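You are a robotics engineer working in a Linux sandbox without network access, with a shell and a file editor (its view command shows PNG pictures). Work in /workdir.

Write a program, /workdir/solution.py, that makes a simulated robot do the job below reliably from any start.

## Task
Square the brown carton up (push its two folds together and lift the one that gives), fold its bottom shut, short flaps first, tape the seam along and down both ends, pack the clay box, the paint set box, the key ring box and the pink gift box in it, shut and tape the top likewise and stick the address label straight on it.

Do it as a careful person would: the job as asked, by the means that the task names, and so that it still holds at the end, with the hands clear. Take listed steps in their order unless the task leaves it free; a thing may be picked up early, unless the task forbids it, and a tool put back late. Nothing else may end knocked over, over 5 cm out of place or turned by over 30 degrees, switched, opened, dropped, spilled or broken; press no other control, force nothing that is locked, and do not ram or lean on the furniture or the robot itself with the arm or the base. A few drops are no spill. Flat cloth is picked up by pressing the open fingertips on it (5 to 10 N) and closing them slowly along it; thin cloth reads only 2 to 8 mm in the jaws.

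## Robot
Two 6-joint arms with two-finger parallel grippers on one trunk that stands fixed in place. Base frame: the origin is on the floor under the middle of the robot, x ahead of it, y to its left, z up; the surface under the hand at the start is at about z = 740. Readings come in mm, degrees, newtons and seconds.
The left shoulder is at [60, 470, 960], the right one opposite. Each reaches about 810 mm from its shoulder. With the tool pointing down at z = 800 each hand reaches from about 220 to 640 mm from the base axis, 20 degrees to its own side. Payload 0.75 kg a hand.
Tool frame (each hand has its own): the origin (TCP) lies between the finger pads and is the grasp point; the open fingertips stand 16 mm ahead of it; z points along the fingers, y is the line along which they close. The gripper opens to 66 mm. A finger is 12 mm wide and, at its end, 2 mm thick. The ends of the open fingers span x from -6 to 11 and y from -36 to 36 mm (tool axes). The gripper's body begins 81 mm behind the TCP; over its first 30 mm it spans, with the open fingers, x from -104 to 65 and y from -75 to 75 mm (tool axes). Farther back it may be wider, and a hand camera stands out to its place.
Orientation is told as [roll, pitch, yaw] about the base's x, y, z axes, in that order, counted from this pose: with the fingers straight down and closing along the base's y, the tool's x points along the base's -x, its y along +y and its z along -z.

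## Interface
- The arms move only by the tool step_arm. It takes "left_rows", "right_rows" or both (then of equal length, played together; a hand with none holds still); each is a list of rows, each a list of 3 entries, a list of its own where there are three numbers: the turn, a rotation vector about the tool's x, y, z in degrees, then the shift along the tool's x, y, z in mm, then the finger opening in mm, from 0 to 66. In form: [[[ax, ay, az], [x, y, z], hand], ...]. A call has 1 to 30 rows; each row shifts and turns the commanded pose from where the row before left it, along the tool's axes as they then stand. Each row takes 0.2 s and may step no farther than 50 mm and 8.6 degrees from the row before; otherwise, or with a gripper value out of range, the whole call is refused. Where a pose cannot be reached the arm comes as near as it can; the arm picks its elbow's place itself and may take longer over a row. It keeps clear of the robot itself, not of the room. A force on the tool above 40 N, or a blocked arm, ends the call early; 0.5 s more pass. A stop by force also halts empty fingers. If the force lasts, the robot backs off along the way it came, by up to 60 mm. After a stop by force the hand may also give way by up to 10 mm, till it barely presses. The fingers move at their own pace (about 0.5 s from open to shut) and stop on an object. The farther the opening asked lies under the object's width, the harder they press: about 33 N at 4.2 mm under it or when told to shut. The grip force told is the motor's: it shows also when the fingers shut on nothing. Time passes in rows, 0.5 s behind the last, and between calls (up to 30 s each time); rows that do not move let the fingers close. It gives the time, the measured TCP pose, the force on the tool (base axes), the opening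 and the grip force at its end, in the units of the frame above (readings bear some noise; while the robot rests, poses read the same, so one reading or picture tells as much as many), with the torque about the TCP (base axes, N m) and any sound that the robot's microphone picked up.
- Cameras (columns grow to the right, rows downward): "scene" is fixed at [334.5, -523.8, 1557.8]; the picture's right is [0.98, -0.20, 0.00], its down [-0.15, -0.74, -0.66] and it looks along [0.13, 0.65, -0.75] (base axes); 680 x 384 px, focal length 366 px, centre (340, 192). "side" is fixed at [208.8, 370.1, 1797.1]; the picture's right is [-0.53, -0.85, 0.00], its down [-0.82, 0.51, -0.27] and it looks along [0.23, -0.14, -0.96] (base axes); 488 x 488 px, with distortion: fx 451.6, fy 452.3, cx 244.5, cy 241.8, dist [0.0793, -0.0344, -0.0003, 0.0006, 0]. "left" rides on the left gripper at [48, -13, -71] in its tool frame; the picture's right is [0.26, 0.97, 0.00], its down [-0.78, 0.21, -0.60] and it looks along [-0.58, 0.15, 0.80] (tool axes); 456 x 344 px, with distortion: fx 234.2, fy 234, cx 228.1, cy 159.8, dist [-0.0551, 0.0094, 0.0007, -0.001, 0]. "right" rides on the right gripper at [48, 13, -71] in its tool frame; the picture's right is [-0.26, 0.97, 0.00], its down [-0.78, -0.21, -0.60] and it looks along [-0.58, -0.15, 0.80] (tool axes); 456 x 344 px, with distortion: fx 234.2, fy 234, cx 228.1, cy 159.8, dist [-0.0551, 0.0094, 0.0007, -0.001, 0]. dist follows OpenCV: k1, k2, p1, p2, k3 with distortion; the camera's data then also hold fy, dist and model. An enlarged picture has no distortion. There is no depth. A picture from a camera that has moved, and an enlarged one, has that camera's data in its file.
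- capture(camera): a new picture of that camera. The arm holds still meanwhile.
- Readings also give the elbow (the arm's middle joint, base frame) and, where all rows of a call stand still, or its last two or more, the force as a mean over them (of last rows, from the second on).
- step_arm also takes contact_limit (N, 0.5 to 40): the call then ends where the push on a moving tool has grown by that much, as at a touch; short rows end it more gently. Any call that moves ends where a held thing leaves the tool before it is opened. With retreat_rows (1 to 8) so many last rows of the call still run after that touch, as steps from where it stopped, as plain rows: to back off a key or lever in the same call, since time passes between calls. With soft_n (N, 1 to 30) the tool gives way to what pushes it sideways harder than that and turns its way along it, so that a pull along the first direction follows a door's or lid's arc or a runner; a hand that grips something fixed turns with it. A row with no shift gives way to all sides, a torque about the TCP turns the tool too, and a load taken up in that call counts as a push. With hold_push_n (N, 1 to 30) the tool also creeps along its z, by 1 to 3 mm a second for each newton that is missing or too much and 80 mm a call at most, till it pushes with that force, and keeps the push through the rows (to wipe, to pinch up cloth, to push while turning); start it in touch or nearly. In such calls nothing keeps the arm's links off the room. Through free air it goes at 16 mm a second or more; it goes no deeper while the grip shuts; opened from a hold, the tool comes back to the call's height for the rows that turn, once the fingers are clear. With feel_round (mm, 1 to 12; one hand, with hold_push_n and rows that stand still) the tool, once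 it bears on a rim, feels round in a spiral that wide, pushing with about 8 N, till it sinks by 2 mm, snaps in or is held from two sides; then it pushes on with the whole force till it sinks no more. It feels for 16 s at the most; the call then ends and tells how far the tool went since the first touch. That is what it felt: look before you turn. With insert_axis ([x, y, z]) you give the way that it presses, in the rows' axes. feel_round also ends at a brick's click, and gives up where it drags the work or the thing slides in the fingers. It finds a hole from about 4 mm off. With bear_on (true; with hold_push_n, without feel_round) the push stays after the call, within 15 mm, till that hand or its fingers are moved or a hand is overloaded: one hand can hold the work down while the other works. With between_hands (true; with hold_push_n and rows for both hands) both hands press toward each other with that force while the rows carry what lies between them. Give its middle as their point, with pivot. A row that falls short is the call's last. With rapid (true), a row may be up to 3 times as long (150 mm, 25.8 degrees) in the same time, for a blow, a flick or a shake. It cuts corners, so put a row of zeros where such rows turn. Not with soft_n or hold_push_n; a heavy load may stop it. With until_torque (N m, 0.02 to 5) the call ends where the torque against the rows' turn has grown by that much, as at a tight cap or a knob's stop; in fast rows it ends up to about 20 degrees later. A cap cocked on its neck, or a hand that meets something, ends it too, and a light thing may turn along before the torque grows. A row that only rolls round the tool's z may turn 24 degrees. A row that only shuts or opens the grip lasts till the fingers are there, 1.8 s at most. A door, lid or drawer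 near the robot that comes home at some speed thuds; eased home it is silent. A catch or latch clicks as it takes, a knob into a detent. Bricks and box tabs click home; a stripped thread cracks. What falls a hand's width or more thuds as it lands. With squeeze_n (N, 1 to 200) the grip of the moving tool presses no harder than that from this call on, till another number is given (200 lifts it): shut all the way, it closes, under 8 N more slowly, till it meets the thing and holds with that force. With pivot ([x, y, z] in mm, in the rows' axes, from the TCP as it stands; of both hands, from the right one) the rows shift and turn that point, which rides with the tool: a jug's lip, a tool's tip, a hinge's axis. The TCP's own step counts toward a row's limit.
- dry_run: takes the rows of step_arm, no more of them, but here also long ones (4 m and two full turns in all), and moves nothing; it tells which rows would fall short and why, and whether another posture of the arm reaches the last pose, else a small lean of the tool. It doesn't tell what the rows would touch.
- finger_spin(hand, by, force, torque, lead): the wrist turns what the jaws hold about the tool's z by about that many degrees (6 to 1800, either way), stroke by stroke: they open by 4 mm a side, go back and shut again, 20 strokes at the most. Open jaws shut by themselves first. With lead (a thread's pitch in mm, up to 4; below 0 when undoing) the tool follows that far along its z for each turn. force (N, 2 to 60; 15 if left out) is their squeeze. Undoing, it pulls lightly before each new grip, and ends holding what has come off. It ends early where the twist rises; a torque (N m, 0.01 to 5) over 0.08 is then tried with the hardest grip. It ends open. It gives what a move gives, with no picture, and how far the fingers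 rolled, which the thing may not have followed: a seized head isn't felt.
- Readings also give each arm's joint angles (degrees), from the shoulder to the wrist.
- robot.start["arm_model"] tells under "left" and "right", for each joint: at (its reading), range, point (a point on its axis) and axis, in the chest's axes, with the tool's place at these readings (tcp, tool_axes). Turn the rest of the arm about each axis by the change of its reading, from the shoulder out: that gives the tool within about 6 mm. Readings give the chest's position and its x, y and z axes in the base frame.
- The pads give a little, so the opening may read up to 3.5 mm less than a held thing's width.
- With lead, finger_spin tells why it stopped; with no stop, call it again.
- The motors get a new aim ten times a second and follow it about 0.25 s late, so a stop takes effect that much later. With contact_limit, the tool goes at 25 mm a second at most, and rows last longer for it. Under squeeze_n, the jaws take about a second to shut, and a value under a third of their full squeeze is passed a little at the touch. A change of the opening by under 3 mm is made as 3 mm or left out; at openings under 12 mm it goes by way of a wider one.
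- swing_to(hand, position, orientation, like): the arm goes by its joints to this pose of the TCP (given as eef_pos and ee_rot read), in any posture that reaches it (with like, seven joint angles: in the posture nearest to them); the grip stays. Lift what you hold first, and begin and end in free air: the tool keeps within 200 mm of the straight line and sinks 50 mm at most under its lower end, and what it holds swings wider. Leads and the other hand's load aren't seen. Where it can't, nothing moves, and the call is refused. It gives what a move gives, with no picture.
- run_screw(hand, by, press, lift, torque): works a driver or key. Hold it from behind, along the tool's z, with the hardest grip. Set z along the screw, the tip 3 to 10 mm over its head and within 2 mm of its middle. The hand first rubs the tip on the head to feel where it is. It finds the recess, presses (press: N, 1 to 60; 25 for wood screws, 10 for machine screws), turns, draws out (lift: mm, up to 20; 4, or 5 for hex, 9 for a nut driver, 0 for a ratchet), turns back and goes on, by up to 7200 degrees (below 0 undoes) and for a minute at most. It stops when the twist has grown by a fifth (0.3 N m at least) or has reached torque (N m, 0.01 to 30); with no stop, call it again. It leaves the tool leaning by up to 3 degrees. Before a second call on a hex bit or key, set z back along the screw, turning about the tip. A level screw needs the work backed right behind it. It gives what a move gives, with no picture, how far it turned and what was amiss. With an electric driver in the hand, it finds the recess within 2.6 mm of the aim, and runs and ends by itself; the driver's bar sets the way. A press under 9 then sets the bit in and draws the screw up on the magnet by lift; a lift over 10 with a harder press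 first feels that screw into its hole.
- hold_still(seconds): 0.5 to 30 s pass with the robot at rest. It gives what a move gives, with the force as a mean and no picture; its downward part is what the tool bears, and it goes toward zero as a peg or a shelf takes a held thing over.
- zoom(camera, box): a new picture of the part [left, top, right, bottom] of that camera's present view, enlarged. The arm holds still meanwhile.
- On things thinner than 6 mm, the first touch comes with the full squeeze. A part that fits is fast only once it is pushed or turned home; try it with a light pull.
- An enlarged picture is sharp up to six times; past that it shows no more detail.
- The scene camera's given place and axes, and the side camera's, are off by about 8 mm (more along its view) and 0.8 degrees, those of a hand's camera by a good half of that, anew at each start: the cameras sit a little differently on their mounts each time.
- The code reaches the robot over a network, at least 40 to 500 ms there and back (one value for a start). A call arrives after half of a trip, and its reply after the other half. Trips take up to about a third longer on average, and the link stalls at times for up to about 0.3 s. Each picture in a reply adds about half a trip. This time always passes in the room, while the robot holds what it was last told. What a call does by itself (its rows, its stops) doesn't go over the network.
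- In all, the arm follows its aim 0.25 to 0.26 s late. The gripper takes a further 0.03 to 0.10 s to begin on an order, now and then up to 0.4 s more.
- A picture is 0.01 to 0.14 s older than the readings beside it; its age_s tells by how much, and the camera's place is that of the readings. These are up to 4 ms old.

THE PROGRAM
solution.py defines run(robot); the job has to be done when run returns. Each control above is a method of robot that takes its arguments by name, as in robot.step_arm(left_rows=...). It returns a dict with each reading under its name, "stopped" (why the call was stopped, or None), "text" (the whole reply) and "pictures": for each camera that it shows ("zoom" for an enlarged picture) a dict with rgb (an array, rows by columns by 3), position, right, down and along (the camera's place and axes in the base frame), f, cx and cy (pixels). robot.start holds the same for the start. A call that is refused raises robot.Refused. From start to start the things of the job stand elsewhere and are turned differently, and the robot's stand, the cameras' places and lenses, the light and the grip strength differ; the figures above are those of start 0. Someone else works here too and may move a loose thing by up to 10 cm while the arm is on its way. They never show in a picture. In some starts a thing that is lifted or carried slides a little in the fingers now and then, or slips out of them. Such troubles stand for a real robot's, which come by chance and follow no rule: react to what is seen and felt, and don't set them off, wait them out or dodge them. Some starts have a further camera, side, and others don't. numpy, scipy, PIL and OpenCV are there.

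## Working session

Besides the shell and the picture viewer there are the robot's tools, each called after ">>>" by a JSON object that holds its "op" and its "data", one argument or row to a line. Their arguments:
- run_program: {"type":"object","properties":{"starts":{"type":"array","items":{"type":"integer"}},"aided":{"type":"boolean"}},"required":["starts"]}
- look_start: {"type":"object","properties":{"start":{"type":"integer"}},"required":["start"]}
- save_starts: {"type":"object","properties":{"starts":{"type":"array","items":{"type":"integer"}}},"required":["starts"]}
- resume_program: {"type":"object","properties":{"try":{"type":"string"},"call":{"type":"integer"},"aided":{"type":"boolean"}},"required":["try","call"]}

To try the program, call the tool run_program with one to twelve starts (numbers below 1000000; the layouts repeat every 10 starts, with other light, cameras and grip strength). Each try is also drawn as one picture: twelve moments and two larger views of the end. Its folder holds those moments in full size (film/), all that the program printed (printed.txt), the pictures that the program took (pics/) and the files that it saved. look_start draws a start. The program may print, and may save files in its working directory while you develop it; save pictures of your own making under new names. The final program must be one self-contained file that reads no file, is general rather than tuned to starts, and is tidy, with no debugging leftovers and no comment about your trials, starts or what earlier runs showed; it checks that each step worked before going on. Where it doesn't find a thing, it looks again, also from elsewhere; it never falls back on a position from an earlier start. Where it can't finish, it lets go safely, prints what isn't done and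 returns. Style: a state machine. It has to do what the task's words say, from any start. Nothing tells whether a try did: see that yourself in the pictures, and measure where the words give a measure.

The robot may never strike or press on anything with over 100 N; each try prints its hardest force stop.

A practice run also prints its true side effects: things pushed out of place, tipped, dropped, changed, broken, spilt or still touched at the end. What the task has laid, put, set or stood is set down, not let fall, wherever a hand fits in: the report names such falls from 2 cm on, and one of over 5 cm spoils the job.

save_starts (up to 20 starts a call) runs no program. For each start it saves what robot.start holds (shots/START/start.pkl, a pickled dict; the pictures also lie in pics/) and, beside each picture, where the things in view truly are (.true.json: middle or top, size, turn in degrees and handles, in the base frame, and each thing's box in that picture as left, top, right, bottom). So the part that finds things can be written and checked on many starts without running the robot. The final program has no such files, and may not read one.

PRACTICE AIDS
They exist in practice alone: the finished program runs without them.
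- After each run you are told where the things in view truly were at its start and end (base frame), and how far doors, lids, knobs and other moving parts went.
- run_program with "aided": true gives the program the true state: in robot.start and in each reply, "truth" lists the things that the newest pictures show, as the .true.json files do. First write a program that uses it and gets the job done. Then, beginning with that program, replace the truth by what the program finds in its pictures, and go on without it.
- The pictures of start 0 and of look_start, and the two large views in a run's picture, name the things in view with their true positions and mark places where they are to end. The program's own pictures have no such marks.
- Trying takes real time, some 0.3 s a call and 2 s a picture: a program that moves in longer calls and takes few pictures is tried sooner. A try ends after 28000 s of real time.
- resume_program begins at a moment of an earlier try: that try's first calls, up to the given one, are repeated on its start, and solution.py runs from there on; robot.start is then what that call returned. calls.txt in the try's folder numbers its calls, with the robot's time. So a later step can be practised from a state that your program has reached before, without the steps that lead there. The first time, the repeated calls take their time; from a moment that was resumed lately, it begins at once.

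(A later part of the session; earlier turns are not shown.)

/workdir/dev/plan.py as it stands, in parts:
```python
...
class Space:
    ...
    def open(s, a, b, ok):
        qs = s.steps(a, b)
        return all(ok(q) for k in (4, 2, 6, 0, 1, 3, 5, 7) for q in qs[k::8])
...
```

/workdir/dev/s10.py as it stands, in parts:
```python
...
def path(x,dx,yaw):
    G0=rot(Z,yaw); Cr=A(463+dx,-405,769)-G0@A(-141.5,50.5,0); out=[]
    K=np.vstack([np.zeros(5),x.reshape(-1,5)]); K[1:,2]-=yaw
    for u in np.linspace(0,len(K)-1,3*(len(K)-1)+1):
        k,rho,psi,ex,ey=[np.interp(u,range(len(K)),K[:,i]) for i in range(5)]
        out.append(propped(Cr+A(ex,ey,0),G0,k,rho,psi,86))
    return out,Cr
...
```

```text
start 837: the program ran to its end; ended at 1129 s after 555 calls; force stops 0; side effects: none; picture: runs/130_start837/film.png
truly, at the start (base frame, mm): brown carton middle [449.0, 88.0, 742.0], turned -80.0 degrees; clay box middle [425.0, 521.0, 765.0], turned 32.0 degrees; brown carton inside top [405.0, 80.0, 818.0], turned -80.0 degrees; paint set box middle [463.0, 451.0, 763.0], turned 25.0 degrees; key ring box middle [501.0, 380.0, 761.0], turned 35.0 degrees; pink gift box middle [540.0, 310.0, 767.0], turned 22.0 degrees; address label middle [440.0, -252.0, 815.0], turned -91.0 degrees; brown carton back bottom flap middle [388.0, -75.0, 751.0], turned to 0.0 degrees (shut 90.0, open 0.0); brown carton front bottom flap middle [362.0, 72.0, 742.0], turned to 0.0 degrees (shut 90.0, open 0.0); brown carton left bottom flap middle [359.0, 107.0, 748.0], turned to 0.0 degrees (shut 90.0, open 0.0); brown carton back wall middle [475.0, -60.0, 751.0], turned to 178.0 degrees (shut 90.0, open 0.0); brown carton left wall middle [443.0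, 122.0, 748.0], turned to 2.0 degrees (shut 90.0, open 0.0); brown carton back top flap middle [563.0, -44.0, 751.0], turned to 0.0 degrees (shut 90.0, open 0.0); brown carton front top flap middle [537.0, 103.0, 742.0], turned to 0.0 degrees (shut 90.0, open 0.0); brown carton left top flap middle [527.0, 137.0, 748.0], turned to 0.0 degrees (shut 90.0, open 0.0); label feeder middle [466.0, -253.0, 777.0], turned -91.0 degrees
truly, at the end (base frame, mm): brown carton middle [366.0, -94.0, 792.0], turned 140.0 degrees; clay box middle [433.0, -9.0, 763.0], turned -38.0 degrees; brown carton inside top [415.0, -35.0, 748.0], turned 140.0 degrees; paint set box middle [394.0, -62.0, 761.0], turned -40.0 degrees; key ring box middle [394.0, -50.0, 787.0], turned 139.0 degrees; pink gift box middle [428.0, -10.0, 797.0], turned 51.0 degrees; address label middle [405.0, -50.0, 845.0], turned -130.0 degrees; brown carton front top flap middle [390.0, -65.0, 843.0], turned to 90.5 degrees (shut 90.0, open 0.0); brown carton back top flap middle [435.0, -2.0, 843.0], turned to 90.6 degrees (shut 90.0, open 0.0); brown carton left top flap middle [469.0, -82.0, 831.0], turned to 102.1 degrees (shut 90.0, open 0.0); brown carton right top flap middle [357.0, 15.0, 831.0], turned to 102.5 degrees (shut 90.0, open 0.0); brown carton left wall middle [499.0, -105.0, 792.0], turned to 87.7 degrees (shut 90.0, open 0.0); brown carton back wall middle [460.0, 27.0, 792.0], turned to 92.3 degrees (shut 90.0, open 0.0); brown carton right wall middle [327.0, 38.0, 792.0], turned to 87.7 degrees (shut 90.0, open 0.0); brown carton front bottom flap middle [390.0, -65.0, 742.0], turned to 90.0 degrees (shut 90.0, open 0.0); brown carton left bottom flap middle [468.0, -82.0, 745.0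], turned to 89.7 degrees (shut 90.0, open 0.0)
truly, parts that move: brown carton back bottom flap turns from 90 (shut) to 0 (open) degrees: 0 at the start, -4.8 to 90.7 on the way, 90 at the end; brown carton front bottom flap turns from 90 (shut) to 0 (open) degrees: 0 at the start, 0 to 90.7 on the way, 90 at the end; brown carton left bottom flap turns from 90 (shut) to 0 (open) degrees: 0 at the start, -0.6 to 172 on the way, 89.7 at the end; brown carton back wall turns from 90 (shut) to 0 (open) degrees: 178 at the start, 73.4 to 178 on the way, 92.3 at the end; brown carton left wall turns from 90 (shut) to 0 (open) degrees: 2 at the start, 2 to 106.6 on the way, 87.7 at the end; brown carton back top flap turns from 90 (shut) to 0 (open) degrees: 0 at the start, -115 to 90.7 on the way, 90.6 at the end; brown carton front top flap turns from 90 (shut) to 0 (open) degrees: 0 at the start, -116.8 to 90.7 on the way, 90.5 at the end; brown carton left top flap turns from 90 (shut) to 0 (open) degrees: 0 at the start, 0 to 172 on the way, 102.1 at the end
All done.

start 948: the program ran to its end; ended at 1555 s after 771 calls; force stops 2, the hardest at 40 N; side effects: none; picture: runs/130_start948/film.png
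truly, at the start (base frame, mm): brown carton middle [380.0, 100.0, 742.0], turned -90.0 degrees; clay box middle [383.0, 292.0, 765.0], turned 176.0 degrees; brown carton inside top [335.0, 100.0, 818.0], turned -90.0 degrees; paint set box middle [392.0, 372.0, 763.0], turned 169.0 degrees; key ring box middle [402.0, 451.0, 761.0], turned 179.0 degrees; pink gift box middle [412.0, 531.0, 767.0], turned 166.0 degrees; address label middle [419.0, -250.0, 815.0], turned -90.0 degrees; brown carton back bottom flap middle [291.0, -50.0, 751.0], turned to 0.0 degrees (shut 90.0, open 0.0); brown carton front bottom flap middle [291.0, 100.0, 742.0], turned to 0.0 degrees (shut 90.0, open 0.0); brown carton left bottom flap middle [295.0, 135.0, 748.0], turned to 0.0 degrees (shut 90.0, open 0.0); brown carton back wall middle [380.0, -50.0, 751.0], turned to 178.0 degrees (shut 90.0, open 0.0); brown carton left wall middle [380.0, 135.0, 748.0], turned to 2.0 degrees (shut 90.0, open 0.0); order ware board middle [402.0, 411.0, 744.0], turned 173.0 degrees; brown carton back top flap middle [469.0, -50.0, 751.0], turned to 0.0 degrees (shut 90.0, open 0.0); brown carton front top flap middle [469.0, 100.0, 742.0], turned to 0.0 degrees (shut 90.0, open 0.0); brown carton left top flap middle [465.0, 135.0, 748.0], turned to 0.0 degrees (shut 90.0, open 0.0)
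truly, at the end (base frame, mm): brown carton middle [368.0, -93.0, 792.0], turned 140.0 degrees; clay box middle [445.0, -6.0, 763.0], turned 135.0 degrees; brown carton inside top [417.0, -34.0, 748.0], turned 140.0 degrees; paint set box middle [407.0, -55.0, 761.0], turned 138.0 degrees; key ring box middle [397.0, -57.0, 787.0], turned 141.0 degrees; pink gift box middle [432.0, -9.0, 797.0], turned 140.0 degrees; address label middle [407.0, -46.0, 845.0], turned -129.0 degrees; brown carton front top flap middle [392.0, -64.0, 843.0], turned to 90.4 degrees (shut 90.0, open 0.0); brown carton back top flap middle [437.0, -1.0, 843.0], turned to 90.7 degrees (shut 90.0, open 0.0); brown carton left top flap middle [471.0, -81.0, 831.0], turned to 101.8 degrees (shut 90.0, open 0.0); brown carton right top flap middle [359.0, 17.0, 830.0], turned to 103.5 degrees (shut 90.0, open 0.0); brown carton left wall middle [500.0, -104.0, 792.0], turned to 87.5 degrees (shut 90.0, open 0.0); brown carton back wall middle [462.0, 28.0, 792.0], turned to 92.5 degrees (shut 90.0, open 0.0); brown carton right wall middle [329.0, 40.0, 792.0], turned to 87.5 degrees (shut 90.0, open 0.0); brown carton front bottom flap middle [392.0, -64.0, 742.0], turned to 90.0 degrees (shut 90.0, open 0.0); brown carton left bottom flap middle [470.0, -81.0, 745.0], turned to 89.7 degrees (shut 90.0, open 0.0)
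truly, parts that move: brown carton back bottom flap turns from 90 (shut) to 0 (open) degrees: 0 at the start, -2.7 to 90.9 on the way, 90 at the end; brown carton front bottom flap turns from 90 (shut) to 0 (open) degrees: 0 at the start, -1.5 to 90.9 on the way, 90 at the end; brown carton left bottom flap turns from 90 (shut) to 0 (open) degrees: 0 at the start, -0.4 to 172 on the way, 89.7 at the end; brown carton back wall turns from 90 (shut) to 0 (open) degrees: 178 at the start, 71.8 to 178 on the way, 92.5 at the end; brown carton left wall turns from 90 (shut) to 0 (open) degrees: 2 at the start, 2 to 108.2 on the way, 87.5 at the end; brown carton back top flap turns from 90 (shut) to 0 (open) degrees: 0 at the start, -114.3 to 90.8 on the way, 90.7 at the end; brown carton front top flap turns from 90 (shut) to 0 (open) degrees: 0 at the start, -118.9 to 90.7 on the way, 90.4 at the end; brown carton left top flap turns from 90 (shut) to 0 (open) degrees: 0 at the start, 0 to 172 on the way, 101.8 at the end
inspect_tape: the tape has gaps
take_box: stopped in row 1 (left hand): the force on the tool passed its limit at 40 N (the readings are from after the stop); the commanded pose is now the measured one
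take_box: stopped in row 1 (left hand): the force on the tool passed its limit at 40 N (the readings are from after the stop); the commanded pose is now the measured one
All done.

start 1059: the program ran to its end; ended at 1074 s after 559 calls; force stops 0; side effects: none; picture: runs/130_start1059/film.png
truly, at the start (base frame, mm): brown carton middle [430.0, 100.0, 742.0], turned -90.0 degrees; clay box middle [344.0, 476.0, 765.0], turned 67.0 degrees; brown carton inside top [385.0, 100.0, 818.0], turned -90.0 degrees; paint set box middle [415.0, 441.0, 763.0], turned 60.0 degrees; key ring box middle [487.0, 406.0, 761.0], turned 70.0 degrees; pink gift box middle [559.0, 370.0, 767.0], turned 57.0 degrees; address label middle [469.0, -250.0, 815.0], turned -90.0 degrees; brown carton back bottom flap middle [341.0, -50.0, 751.0], turned to 0.0 degrees (shut 90.0, open 0.0); brown carton front bottom flap middle [341.0, 100.0, 742.0], turned to 0.0 degrees (shut 90.0, open 0.0); brown carton left bottom flap middle [345.0, 135.0, 748.0], turned to 0.0 degrees (shut 90.0, open 0.0); brown carton back wall middle [430.0, -50.0, 751.0], turned to 178.0 degrees (shut 90.0, open 0.0); order ware board middle [449.0, 419.0, 744.0], turned 64.0 degrees; brown carton left wall middle [430.0, 135.0, 748.0], turned to 2.0 degrees (shut 90.0, open 0.0); brown carton back top flap middle [519.0, -50.0, 751.0], turned to 0.0 degrees (shut 90.0, open 0.0); brown carton front top flap middle [519.0, 100.0, 742.0], turned to 0.0 degrees (shut 90.0, open 0.0); brown carton left top flap middle [515.0, 135.0, 748.0], turned to 0.0 degrees (shut 90.0, open 0.0)
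truly, at the end (base frame, mm): brown carton middle [371.0, -93.0, 792.0], turned 140.0 degrees; clay box middle [440.0, -6.0, 763.0], turned -39.0 degrees; brown carton inside top [421.0, -34.0, 748.0], turned 140.0 degrees; paint set box middle [395.0, -58.0, 761.0], turned -40.0 degrees; key ring box middle [401.0, -52.0, 787.0], turned 139.0 degrees; pink gift box middle [434.0, -9.0, 797.0], turned 52.0 degrees; address label middle [412.0, -50.0, 845.0], turned -130.0 degrees; brown carton front top flap middle [396.0, -63.0, 843.0], turned to 90.4 degrees (shut 90.0, open 0.0); brown carton back top flap middle [441.0, 0.0, 843.0], turned to 90.6 degrees (shut 90.0, open 0.0); brown carton left top flap middle [474.0, -81.0, 833.0], turned to 100.0 degrees (shut 90.0, open 0.0); brown carton right top flap middle [362.0, 17.0, 832.0], turned to 100.4 degrees (shut 90.0, open 0.0); brown carton left wall middle [504.0, -104.0, 792.0], turned to 87.5 degrees (shut 90.0, open 0.0); brown carton back wall middle [465.0, 29.0, 792.0], turned to 92.5 degrees (shut 90.0, open 0.0); brown carton front bottom flap middle [396.0, -63.0, 742.0], turned to 90.0 degrees (shut 90.0, open 0.0); brown carton right wall middle [333.0, 40.0, 792.0], turned to 87.5 degrees (shut 90.0, open 0.0); brown carton left bottom flap middle [474.0, -81.0, 745.0], turned to 89.7 degrees (shut 90.0, open 0.0)
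truly, parts that move: brown carton back bottom flap turns from 90 (shut) to 0 (open) degrees: 0 at the start, -4.2 to 90.7 on the way, 90 at the end; brown carton front bottom flap turns from 90 (shut) to 0 (open) degrees: 0 at the start, 0 to 90.7 on the way, 90 at the end; brown carton left bottom flap turns from 90 (shut) to 0 (open) degrees: 0 at the start, -0.3 to 172 on the way, 89.7 at the end; brown carton back wall turns from 90 (shut) to 0 (open) degrees: 178 at the start, 71 to 178 on the way, 92.5 at the end; brown carton left wall turns from 90 (shut) to 0 (open) degrees: 2 at the start, 2 to 109 on the way, 87.5 at the end; brown carton back top flap turns from 90 (shut) to 0 (open) degrees: 0 at the start, -112.9 to 90.7 on the way, 90.6 at the end; brown carton front top flap turns from 90 (shut) to 0 (open) degrees: 0 at the start, -119.5 to 90.6 on the way, 90.4 at the end; brown carton left top flap turns from 90 (shut) to 0 (open) degrees: 0 at the start, 0 to 172 on the way, 100 at the end
All done.

start 2170: the program ran to its end; ended at 1255 s after 586 calls; force stops 0; side effects: none; picture: runs/130_start2170/film.png
truly, at the start (base frame, mm): brown carton middle [430.0, 100.0, 742.0], turned -90.0 degrees; clay box middle [523.0, 544.0, 765.0], turned 8.0 degrees; brown carton inside top [385.0, 100.0, 818.0], turned -90.0 degrees; paint set box middle [530.0, 464.0, 763.0], turned 1.0 degrees; key ring box middle [538.0, 384.0, 761.0], turned 11.0 degrees; pink gift box middle [546.0, 305.0, 767.0], turned -2.0 degrees; address label middle [469.0, -250.0, 815.0], turned -90.0 degrees; brown carton back bottom flap middle [341.0, -50.0, 751.0], turned to 0.0 degrees (shut 90.0, open 0.0); brown carton back wall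 middle [430.0, -50.0, 751.0], turned to 178.0 degrees (shut 90.0, open 0.0); brown carton right wall middle [430.0, -85.0, 744.0], turned to 2.0 degrees (shut 90.0, open 0.0); brown carton front bottom flap middle [341.0, 100.0, 742.0], turned to 0.0 degrees (shut 90.0, open 0.0); brown carton left bottom flap middle [345.0, 135.0, 748.0], turned to 0.0 degrees (shut 90.0, open 0.0); brown carton back top flap middle [519.0, -50.0, 751.0], turned to 0.0 degrees (shut 90.0, open 0.0); brown carton left wall middle [430.0, 135.0, 748.0], turned to 2.0 degrees (shut 90.0, open 0.0); brown carton right top flap middle [515.0, -85.0, 744.0], turned to -0.0 degrees (shut 90.0, open 0.0); brown carton front top flap middle [519.0, 100.0, 742.0], turned to 0.0 degrees (shut 90.0, open 0.0)
truly, at the end (base frame, mm): brown carton middle [370.0, -92.0, 792.0], turned 140.0 degrees; clay box middle [434.0, -3.0, 763.0], turned -39.0 degrees; brown carton inside top [420.0, -33.0, 748.0], turned 140.0 degrees; paint set box middle [396.0, -57.0, 761.0], turned -40.0 degrees; key ring box middle [398.0, -47.0, 787.0], turned -41.0 degrees; pink gift box middle [433.0, -5.0, 797.0], turned -40.0 degrees; address label middle [408.0, -45.0, 845.0], turned -130.0 degrees; brown carton front top flap middle [395.0, -63.0, 843.0], turned to 90.5 degrees (shut 90.0, open 0.0); brown carton back top flap middle [440.0, 0.0, 843.0], turned to 90.7 degrees (shut 90.0, open 0.0); brown carton left top flap middle [473.0, -81.0, 831.0], turned to 102.1 degrees (shut 90.0, open 0.0); brown carton right top flap middle [361.0, 18.0, 830.0], turned to 103.6 degrees (shut 90.0, open 0.0); brown carton left wall middle [503.0, -104.0, 792.0], turned to 87.5 degrees (shut 90.0, open 0.0); brown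 carton back wall middle [465.0, 29.0, 792.0], turned to 92.5 degrees (shut 90.0, open 0.0); brown carton right wall middle [332.0, 41.0, 792.0], turned to 87.5 degrees (shut 90.0, open 0.0); brown carton front bottom flap middle [395.0, -63.0, 742.0], turned to 90.0 degrees (shut 90.0, open 0.0); brown carton left bottom flap middle [473.0, -80.0, 745.0], turned to 89.7 degrees (shut 90.0, open 0.0)
truly, parts that move: brown carton back bottom flap turns from 90 (shut) to 0 (open) degrees: 0 at the start, -2 to 90.7 on the way, 90 at the end; brown carton back wall turns from 90 (shut) to 0 (open) degrees: 178 at the start, 71.5 to 178 on the way, 92.5 at the end; brown carton right wall turns from 90 (shut) to 0 (open) degrees: 2 at the start, 2 to 108.5 on the way, 87.5 at the end; brown carton front bottom flap turns from 90 (shut) to 0 (open) degrees: 0 at the start, -3.5 to 90.6 on the way, 90 at the end; brown carton left bottom flap turns from 90 (shut) to 0 (open) degrees: 0 at the start, -1 to 172 on the way, 89.7 at the end; brown carton back top flap turns from 90 (shut) to 0 (open) degrees: 0 at the start, -113.5 to 90.8 on the way, 90.7 at the end; brown carton left wall turns from 90 (shut) to 0 (open) degrees: 2 at the start, 2 to 108.5 on the way, 87.5 at the end; brown carton right top flap turns from 90 (shut) to 0 (open) degrees: -0 at the start, -0 to 172 on the way, 103.6 at the end
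All done.

start 3284: the program ran to its end; ended at 1198 s after 572 calls; force stops 0; side effects: none; picture: runs/130_start3284/film.png
truly, at the start (base frame, mm): brown carton middle [430.0, 100.0, 742.0], turned -90.0 degrees; clay box middle [341.0, 411.0, 765.0], turned 112.0 degrees; brown carton inside top [385.0, 100.0, 818.0], turned -90.0 degrees; paint set box middle [416.0, 436.0, 763.0], turned 105.0 degrees; key ring box middle [492.0, 461.0, 761.0], turned 115.0 degrees; pink gift box middle [568.0, 487.0, 767.0], turned 102.0 degrees; address label middle [469.0, -250.0, 815.0], turned -90.0 degrees; red tape gun middle [455.0, -405.0, 769.0], turned 0.0 degrees; order ware board middle [456.0, 444.0, 744.0], turned 109.0 degrees; orange t-shirt middle [694.0, -658.0, 772.0], its own corners (two of the hem, then the upper outer ends) [[690.0, -579.0, 741.0], [698.0, -651.0, 741.0], [596.0, -707.0, 741.0], [771.0, -603.0, 741.0]], the middle of its top edge [672.0, -742.0, 745.0], 21% lying open; label feeder middle [495.0, -250.0, 777.0], turned -90.0 degrees; brown carton left bottom flap middle [345.0, 135.0, 748.0], turned to 0.0 degrees (shut 90.0, open 0.0); brown carton left wall middle [430.0, 135.0, 748.0], turned to 2.0 degrees (shut 90.0, open 0.0); brown carton left top flap middle [515.0, 135.0, 748.0], turned to 0.0 degrees (shut 90.0, open 0.0); brown carton front bottom flap middle [341.0, 100.0, 742.0], turned to 0.0 degrees (shut 90.0, open 0.0); brown carton front top flap middle [519.0, 100.0, 742.0], turned to 0.0 degrees (shut 90.0, open 0.0)
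truly, at the end (base frame, mm): brown carton middle [371.0, -93.0, 792.0], turned 140.0 degrees; clay box middle [446.0, -10.0, 763.0], turned 140.0 degrees; brown carton inside top [421.0, -34.0, 748.0], turned 140.0 degrees; paint set box middle [401.0, -63.0, 761.0], turned 139.0 degrees; key ring box middle [401.0, -57.0, 787.0], turned 140.0 degrees; pink gift box middle [432.0, -8.0, 797.0], turned 50.0 degrees; address label middle [411.0, -51.0, 845.0], turned -131.0 degrees; brown carton front top flap middle [396.0, -64.0, 843.0], turned to 90.4 degrees (shut 90.0, open 0.0); brown carton back top flap middle [441.0, -1.0, 843.0], turned to 90.6 degrees (shut 90.0, open 0.0); brown carton left top flap middle [474.0, -81.0, 833.0], turned to 99.6 degrees (shut 90.0, open 0.0); brown carton right top flap middle [362.0, 17.0, 832.0], turned to 101.4 degrees (shut 90.0, open 0.0); brown carton left wall middle [504.0, -104.0, 792.0], turned to 87.5 degrees (shut 90.0, open 0.0); brown carton back wall middle [465.0, 29.0, 792.0], turned to 92.5 degrees (shut 90.0, open 0.0); brown carton right wall middle [333.0, 40.0, 792.0], turned to 87.5 degrees (shut 90.0, open 0.0); brown carton front bottom flap middle [396.0, -64.0, 742.0], turned to 90.0 degrees (shut 90.0, open 0.0); brown carton left bottom flap middle [474.0, -81.0, 745.0], turned to 89.7 degrees (shut 90.0, open 0.0)
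truly, parts that move: brown carton left bottom flap turns from 90 (shut) to 0 (open) degrees: 0 at the start, -0.5 to 172 on the way, 89.7 at the end; brown carton left wall turns from 90 (shut) to 0 (open) degrees: 2 at the start, 2 to 109.1 on the way, 87.5 at the end; brown carton left top flap turns from 90 (shut) to 0 (open) degrees: 0 at the start, 0 to 172 on the way, 99.6 at the end; brown carton front bottom flap turns from 90 (shut) to 0 (open) degrees: 0 at the start, -1.5 to 90.9 on the way, 90 at the end; brown carton front top flap turns from 90 (shut) to 0 (open) degrees: 0 at the start, -118.7 to 90.6 on the way, 90.4 at the end; door lever turns from 0 (shut) to 40 (open) degrees: -0 at the start, -0 to -0 on the way, -0 at the end; brown carton back bottom flap turns from 90 (shut) to 0 (open) degrees: 0 at the start, -1.5 to 90.9 on the way, 90 at the end; brown carton right bottom flap turns from 90 (shut) to 0 (open) degrees: -0 at the start, -0 to 172 on the way, 89.8 at the end
All done.

start 4397: the program ran to its end; ended at 1223 s after 587 calls; force stops 0; side effects: none; picture: runs/130_start4397/film.png
truly, at the start (base frame, mm): brown carton middle [449.0, 88.0, 742.0], turned -80.0 degrees; clay box middle [425.0, 521.0, 765.0], turned 32.0 degrees; brown carton inside top [405.0, 80.0, 818.0], turned -80.0 degrees; paint set box middle [463.0, 451.0, 763.0], turned 25.0 degrees; key ring box middle [501.0, 380.0, 761.0], turned 35.0 degrees; pink gift box middle [540.0, 310.0, 767.0], turned 22.0 degrees; address label middle [440.0, -252.0, 815.0], turned -91.0 degrees; brown carton front bottom flap middle [362.0, 72.0, 742.0], turned to 0.0 degrees (shut 90.0, open 0.0); brown carton back bottom flap middle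 [388.0, -75.0, 751.0], turned to 0.0 degrees (shut 90.0, open 0.0); brown carton left bottom flap middle [359.0, 107.0, 748.0], turned to 0.0 degrees (shut 90.0, open 0.0); order ware board middle [478.0, 413.0, 744.0], turned 29.0 degrees; brown carton back wall middle [475.0, -60.0, 751.0], turned to 178.0 degrees (shut 90.0, open 0.0); brown carton left wall middle [443.0, 122.0, 748.0], turned to 2.0 degrees (shut 90.0, open 0.0); brown carton left top flap middle [527.0, 137.0, 748.0], turned to 0.0 degrees (shut 90.0, open 0.0); brown carton front top flap middle [537.0, 103.0, 742.0], turned to 0.0 degrees (shut 90.0, open 0.0); brown carton back top flap middle [563.0, -44.0, 751.0], turned to 0.0 degrees (shut 90.0, open 0.0)
truly, at the end (base frame, mm): brown carton middle [372.0, -95.0, 792.0], turned 140.0 degrees; clay box middle [442.0, -11.0, 763.0], turned -39.0 degrees; brown carton inside top [422.0, -37.0, 748.0], turned 140.0 degrees; paint set box middle [401.0, -62.0, 761.0], turned -40.0 degrees; key ring box middle [404.0, -56.0, 787.0], turned -40.0 degrees; pink gift box middle [436.0, -12.0, 797.0], turned 52.0 degrees; address label middle [408.0, -52.0, 845.0], turned -131.0 degrees; brown carton front top flap middle [397.0, -66.0, 843.0], turned to 90.4 degrees (shut 90.0, open 0.0); brown carton back top flap middle [442.0, -3.0, 843.0], turned to 90.6 degrees (shut 90.0, open 0.0); brown carton left top flap middle [475.0, -84.0, 831.0], turned to 101.7 degrees (shut 90.0, open 0.0); brown carton right top flap middle [363.0, 15.0, 831.0], turned to 102.5 degrees (shut 90.0, open 0.0); brown carton left wall middle [505.0, -106.0, 792.0], turned to 87.5 degrees (shut 90.0, open 0.0); brown carton back wall middle [466.0, 26.0, 792.0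], turned to 92.5 degrees (shut 90.0, open 0.0); brown carton front bottom flap middle [397.0, -66.0, 742.0], turned to 90.0 degrees (shut 90.0, open 0.0); brown carton right wall middle [334.0, 38.0, 792.0], turned to 87.5 degrees (shut 90.0, open 0.0); brown carton left bottom flap middle [475.0, -83.0, 745.0], turned to 89.7 degrees (shut 90.0, open 0.0)
truly, parts that move: brown carton front bottom flap turns from 90 (shut) to 0 (open) degrees: 0 at the start, -2.5 to 90.9 on the way, 90 at the end; brown carton back bottom flap turns from 90 (shut) to 0 (open) degrees: 0 at the start, -2.6 to 90.9 on the way, 90 at the end; brown carton left bottom flap turns from 90 (shut) to 0 (open) degrees: 0 at the start, 0 to 172 on the way, 89.7 at the end; brown carton back wall turns from 90 (shut) to 0 (open) degrees: 178 at the start, 72.9 to 178 on the way, 92.5 at the end; brown carton left wall turns from 90 (shut) to 0 (open) degrees: 2 at the start, 2 to 107.1 on the way, 87.5 at the end; brown carton left top flap turns from 90 (shut) to 0 (open) degrees: 0 at the start, 0 to 172 on the way, 101.7 at the end; brown carton front top flap turns from 90 (shut) to 0 (open) degrees: 0 at the start, -116.9 to 90.6 on the way, 90.4 at the end; brown carton back top flap turns from 90 (shut) to 0 (open) degrees: 0 at the start, -114.3 to 90.7 on the way, 90.6 at the end
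All done.
```

```bash
cd /workdir; python3 /tmp/verify.py 130 271,382,493,504,615,726; cp pics/m.png pics/m_a.png; python3 /tmp/verify.py 130 837,948,1059,2170,3284,4397; cp pics/m.png pics/m_b.png; python3 - <<'E'
L=[l.split() for l in open('runs/130_start948/calls.txt')]
m={'step_arm':'m','swing_to':'w','capture':'c','zoom':'z','hold_still':'h','dry_run':'d'}
q=''.join(m.get(l[3],'?') for l in L)
for i in range(0,len(q),50): print(i+1,L[i][1],q[i:i+50])
print([l for l in L if len(l)>4][:10])
E
sed -n '/def box_grip/,/def take_box/p' dev/src/g_job.py; sed -n '/def recover/,/def run/p' dev/src/g_job.py
```

```text
1 0.9 wmwmcczzmcmcmcmcmcmcmcmcmcmmcmcmcmcmcmcmcmcmcmwmcm
51 102.8 cmcmwmcmcmcmmcmczzmmmmmmcmczzmmmmmmmmmmmmmmmmmmcmc
101 204.4 zzmmmmmmmmmmcmczzmmmmmmcmczzmmmmmmmcmczzmmmmmmmmcz
151 324.4 zmmmmcmmmmmmmmmmwmcmmmmmmmmmmmmmmmmmmmmmmmmmmmmmmm
201 422.1 mmmmmmmcmmmcmmmmmmmmmmmmmmmmmmmmmmmmmmmmmmmmmmmmmm
251 534.6 mwmmmmmmmcmcmczzzzmcmcmmmmmcmczzmmmmmmmmczzmmmmcmm
301 644.1 mmmmmmmmwmcmmmmmmmmmmmmmmmmmmmmmmmmmmmmmmcmmmcmmmm
351 757.0 mmmmmmmmmmmmmmmmmmmmmmmmmmmmmmmmmmmwmmmmmmmcmcmczz
401 856.8 zzmcmcmcmczzmmwmmmmmmmmmmmcmwmczzmmmmmmmcmczzmmcmm
451 964.1 cmmmmmmmmmmmczzmcmmcmmcmmmmmmmmmmmmczzmcmmcmmcmmmm
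501 1042.6 mmmmmwmwmmczzmcmcmmcmmcmmmmmmmmmwmwmmczzmcmcmmcmmc
551 1108.3 mmmmmmmmmmmmczzmcmmcmmcmmmmmmmmmmczzmcmcmczzmmmmmm
601 1200.4 mcmczzmmmmmmmmmczzmmmmcmmmmmmmmwmcmmmmmmmmmmmmmmmm
651 1309.9 mmmmmmmmmmmmmmmmmcmmmcmmmmmmmmmmmmmmmmmmmmmmmmmmmm
701 1414.3 mmmmmmmmmmmwmmmmmmmcmcmczzzzmcmcmcmczzmcmwmmmmmmmm
751 1519.0 mmmmmmmczzmmmmmmmmczz
[]
    def box_grip(self, name):
        """The pose from which to take a box across its width, with the most room for the fingers."""
        (x, y, yaw, _), (length, width, height) = self.place[name], SIZES[name]
        on_board = self.obstacles[BOARD].distance(vec(x, y, TABLE + 4)) < 0
        top = vec(x, y, TABLE + 9 * on_board + max(24, height - 3))
        others = [self.obstacles[other] for other in self.obstacles if other not in (name, BOARD)]
        homeward = unit((SHOULDER[LEFT] + Y * 100 - top) * (1, 1, 0))
        ways = [rot(Z, yaw + turn) @ X for turn in range(0, 360, 90 if length == width else 180)]
        poses = [Pose(top, axes_zx(leaning(way, 12), way), min(66, width + 16)) for way in ways]
        poses = [pose for pose in poses if self.left.postures(pose.shifted(Z * 60), 1, 6)]
        check(poses, f'the {name} is out of reach')
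        return max(poses, key=lambda pose: min(clearance(pose, others), 3) + pose.R[:, 0] @ homeward)

    def take_box(self):
    def recover(self):
        """Get the hands clear, and go back to a state that begins with a look."""
        for side, name in ((RIGHT, GUN), (LEFT, self.unpacked and self.unpacked[0])):
            arm = self.arm[side]
            if arm.has_dropped:
                self.note(name, vec(*arm.pose.p[:2], *self.place[name][2:]))
                arm.load, arm.held, arm.spot, self.grasp = NO_LOAD, EMPTY, TIP, None
        if len(self.left.held):
            self.shift(LEFT, Z * max(0, 985 - self.left.aim.p[2]), step=10)
            return self.put_box
        if self.grasp:
            if self.right.posture[4] < 0:
                s = (self.right.point(self.right.spot) - self.carton.centre) @ self.carton.t
                if s < -115:
                    self.rear_gun()
                self.shift(RIGHT, self.carton.t * 15 * (s > 110), Z * max(0, 45 - self.roller_height()), step=5)
            self.withdraw(LEFT)
            self.park(LEFT)
            return self.return_gun
        for side in (RIGHT, LEFT):
            self.withdraw(side)
        self.park(*SIDES)
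        return self.resumption

    def let_go(self):
        """Set down what is still held, and leave the hands clear."""
        for side, arm in self.arm.items():
            with suppress(Trouble):
                if len(arm.held):
                    self.shift(side, Z * (TABLE + 20 - arm.aim.p[2]), step=5, contact_limit=12)
            with suppress(Trouble):
                self.withdraw(side)

    def run(self):
```

View /workdir/pics/m_a.png

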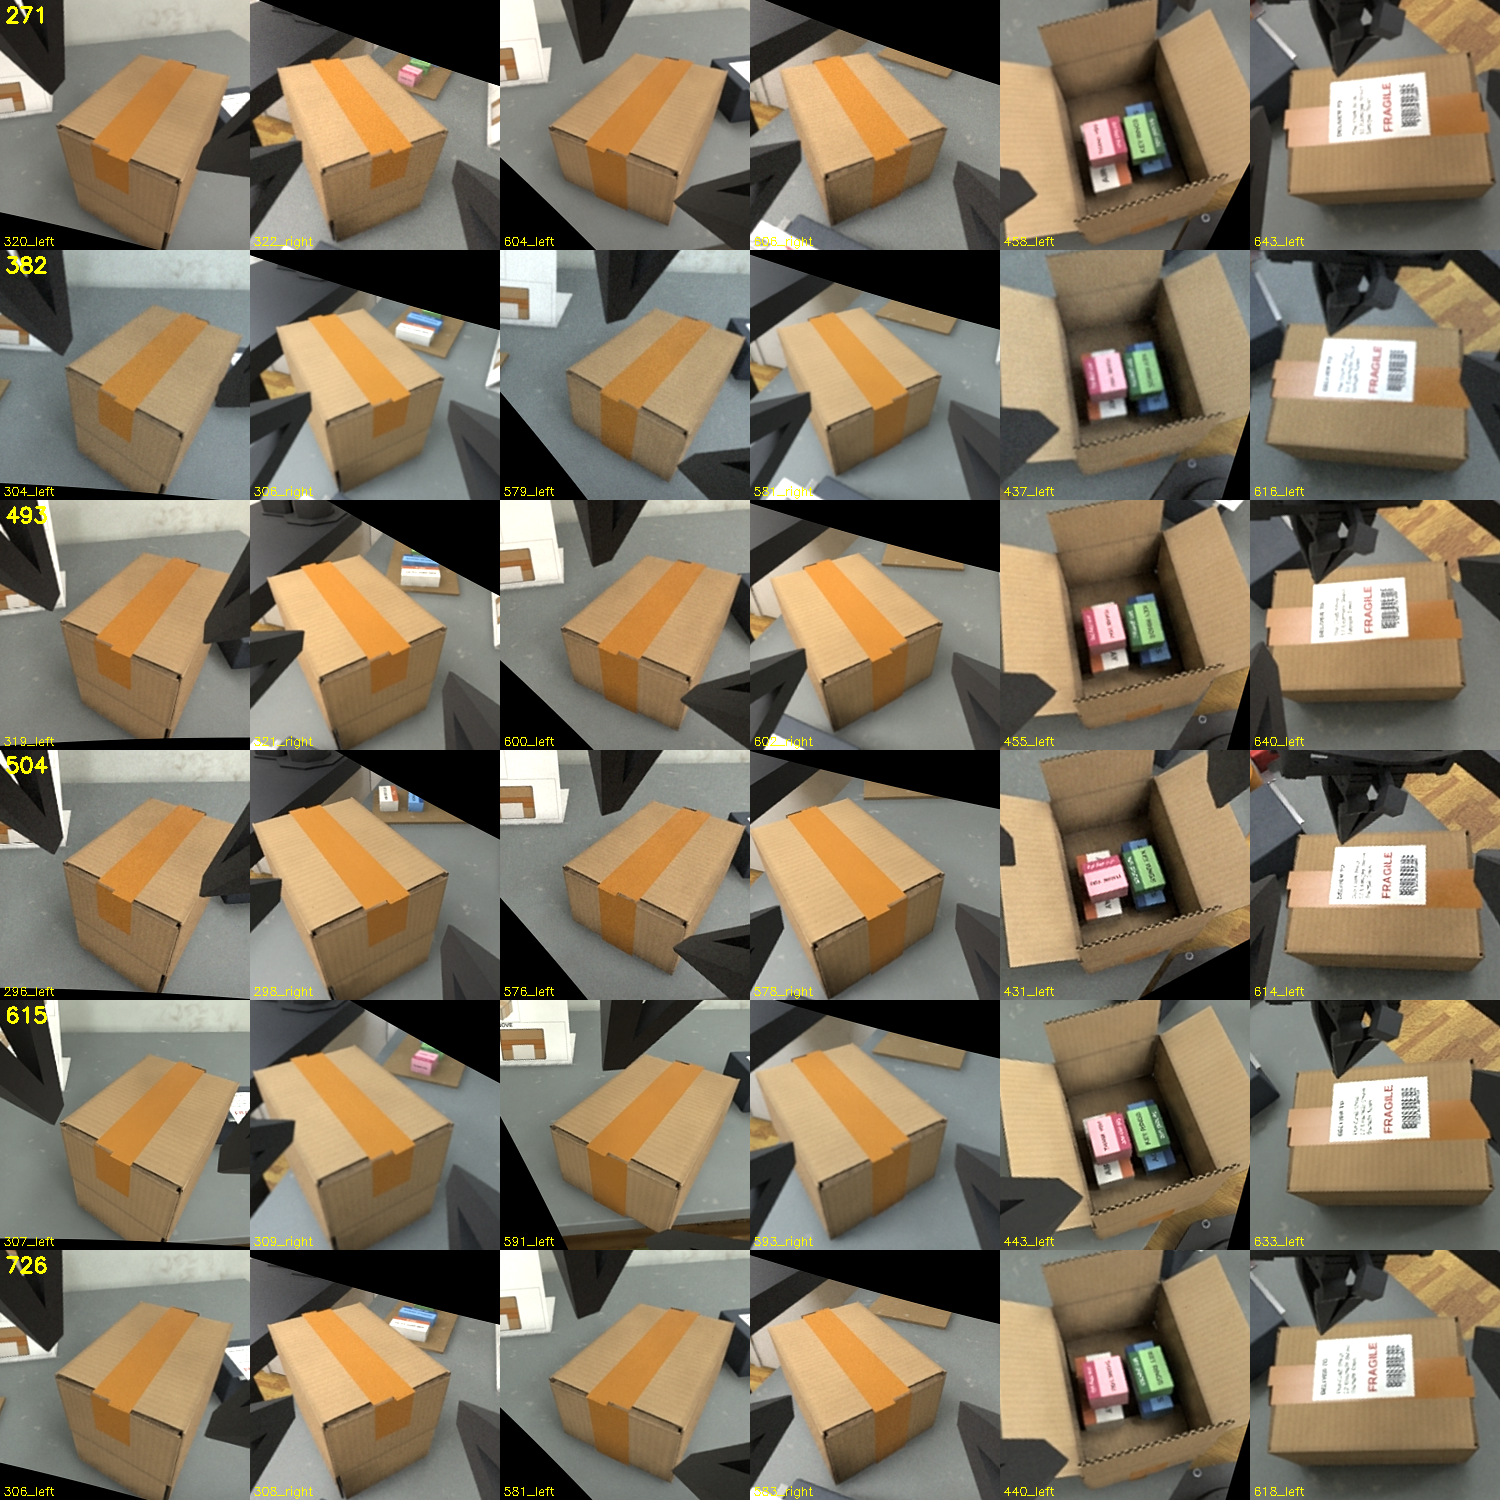

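View /workdir/pics/m_b.png

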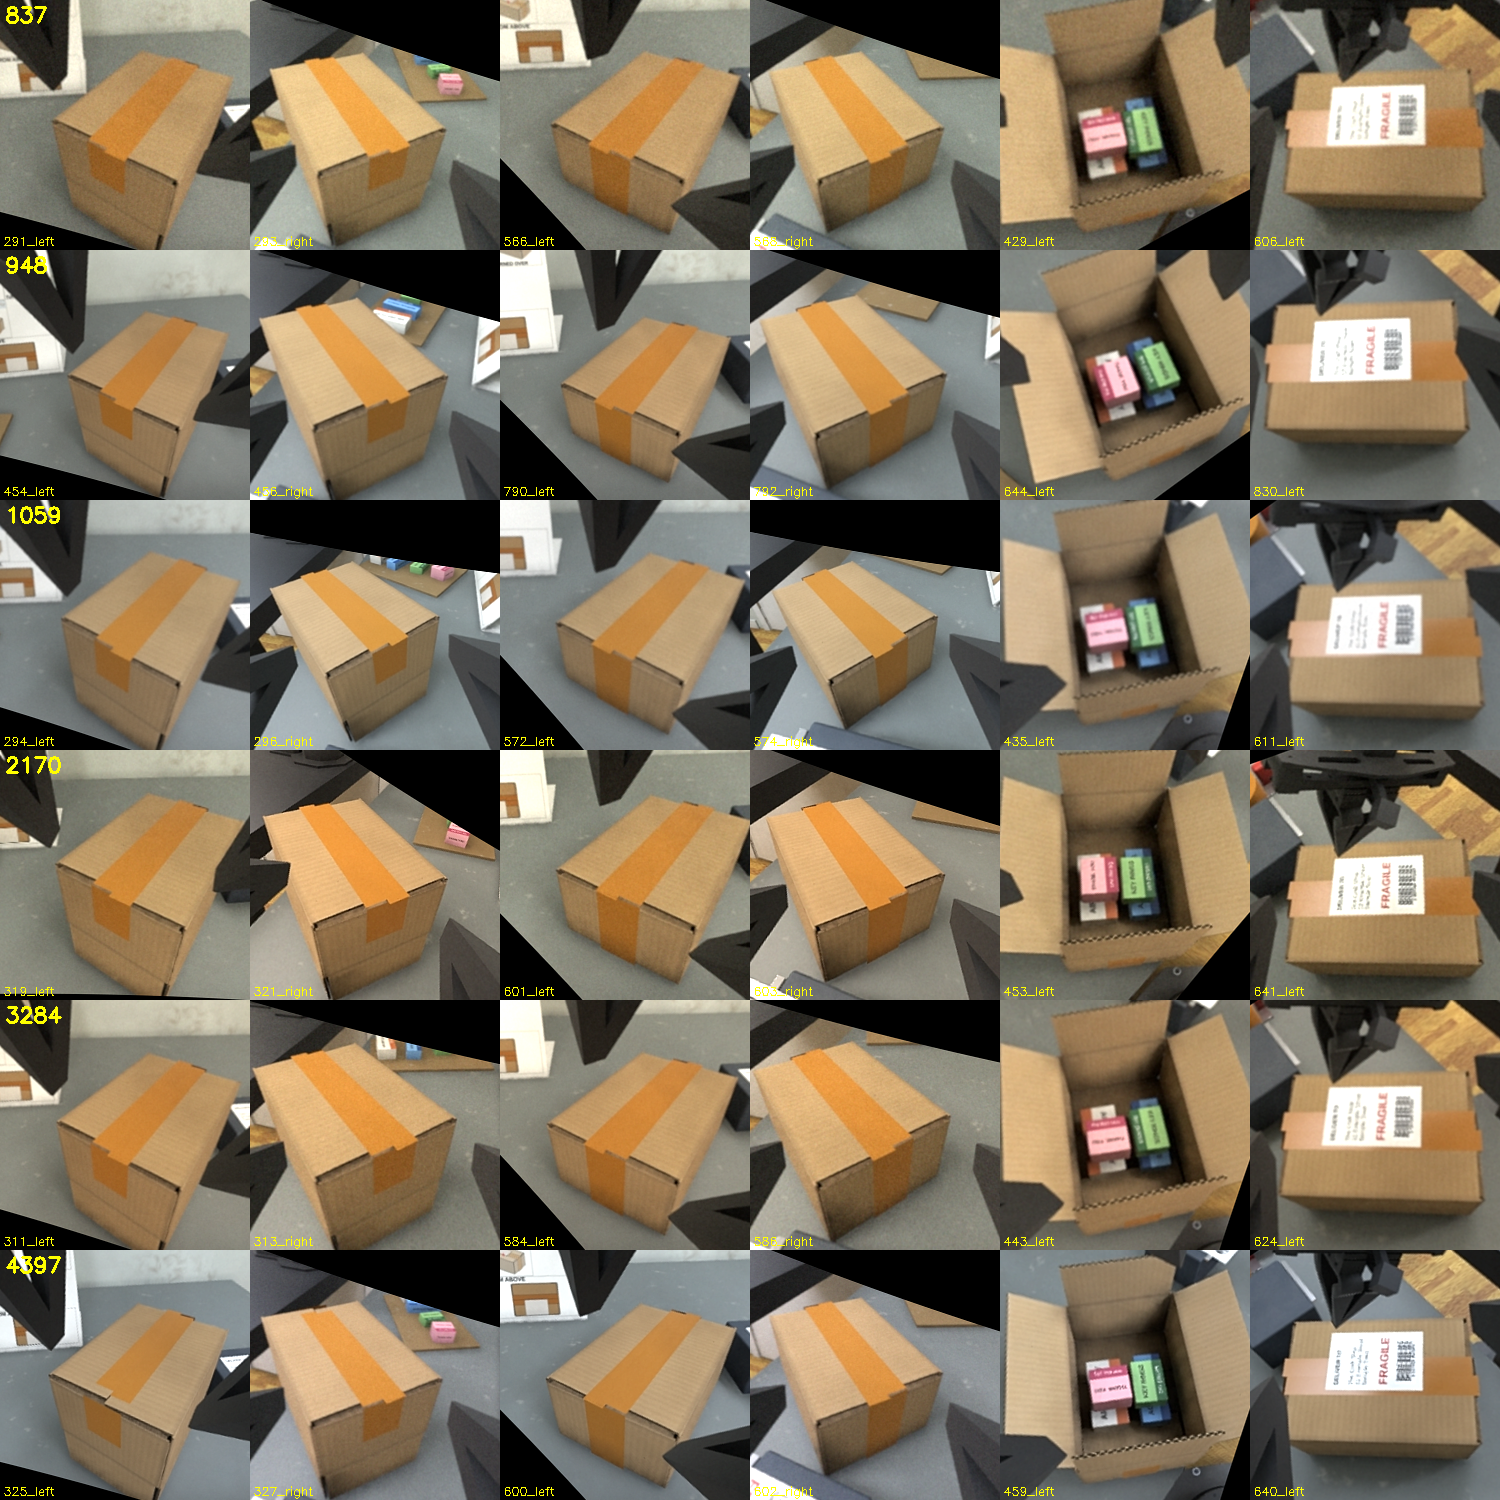

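```bash
cd /workdir; sed -n '/def tape_seam/,/def return_gun/p' dev/src/g_job.py; sed -n '/def inspect_tape/,/def flip/p' dev/src/g_job.py; python3 - <<'E'
import glob,os,cv2,numpy as np
def pics(s):
    L=[l.split() for l in open(f'runs/130_start{s}/calls.txt')]
    F=sorted(glob.glob(f'runs/130_start{s}/pics/*.png'),key=lambda f:int(os.path.basename(f).split('_')[0]))[4:]
    return list(zip([int(l[0]) for l in L if l[3] in('capture','zoom')],F))
P=pics(4397); i=[k for k,(c,f) in enumerate(P) if f.endswith('325_left.png')][0]
print([(c,os.path.basename(f)) for c,f in P[i-10:i+3]])
ims=[]
for c,f in P[i-6:i+2]:
    im=cv2.resize(cv2.imread(f),(456,344)); cv2.putText(im,f'4397 call {c}',(4,20),0,.6,(0,255,255),2); ims.append(im)
P=pics(948)
sel=[(c,f) for c,f in P if 489<=c<=551 and 'left' in f]
print([c for c,f in sel])
for c,f in [p for p in sel if p[0] in (493,496,515,520,523,547,550,510)][:4]:
    im=cv2.resize(cv2.imread(f),(456,344)); cv2.putText(im,f'948 call {c}',(4,20),0,.6,(0,255,255),2); ims.append(im)
while len(ims)<12: ims.append(np.zeros_like(ims[0]))
cv2.imwrite('pics/m.png',np.vstack([np.hstack(ims[k:k+4]) for k in (0,4,8)]))
E
```

```text
    def tape_seam(self):
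        """Roll along the seam. The left hand makes way once the tape holds the flaps, and comes back behind the gun."""
        self.see_grasp(self.see_seam())
        carton = self.carton
        self.roll((-97, 22, 0), (-97, 9, 0, -Z * 8), step=3)
        height = self.roller_height()
        self.roll((-97, height, 0, -Z * 12), (-14, height, 0, -Z * 12), step=5)
        self.shift(LEFT, ZERO, Z * 30, carton.t * 85)
        self.see_grasp(self.see_seam(-12))
        carton = self.carton
        self.shift(LEFT, Z * 30 + carton.w * 170 - carton.t * 85)
        self.roll((0, height, 0, -Z * 12), (110, height, 27, -Z * 12), step=5)
        self.roll(*[(105, height, 48 - 2 * push, -Z * push) for push in np.arange(9.5, 4, -.7)])
        self.go(LEFT, top_holder(carton, 35).shifted(carton.w * 40))
        self.move(LEFT, top_holder(carton, 8))
        self.move(LEFT, top_holder(carton, 2, 24), step=5)
        self.roll((104, 30, 45), (140, 30, 60))
        return self.tape_last_end

    def tape_last_end(self):
        """Take the tape down the left end wall, and draw the gun away so that it cuts."""
        self.press_wall(1, (62, 72), (-13, -20, -27, -33, -40, -44), (-42, -47))
        self.roll((144, 0, 54), (190, 45, 42, ZERO, -5), step=8)
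        self.shift(LEFT, ZERO, Z * 50)
        self.park(LEFT)
        self.roll((150, 50, 10, ZERO, -8), step=20, turn=4)
        self.taped.add(self.carton.stance)
        return self.return_gun

    def return_gun(self):
    def inspect_tape(self):
        """See that the gun is back and that the tape is whole."""
        self.find(GUN, RIGHT, self.home, 130)
        check(not self.tape_gaps(), 'the tape has gaps')
        self.done.add(BOTTOM if self.carton.stance == UPTURNED else TOP)
        return self.flip if self.carton.stance == UPTURNED else self.fetch_label

    # ---- packing

    def flip(self):
[(190, '225_left.png'), (222, '259_left.png'), (226, '264_left.png'), (273, '314_right.png'), (275, '316_left.png'), (277, '318_right.png'), (278, '319_zoom.png'), (279, '320_zoom.png'), (280, '321_zoom.png'), (281, '322_zoom.png'), (283, '325_left.png'), (285, '327_right.png'), (287, '329_left.png')]
[490, 493, 496, 511, 515, 517, 520, 523, 538, 542, 544, 547, 550]
```

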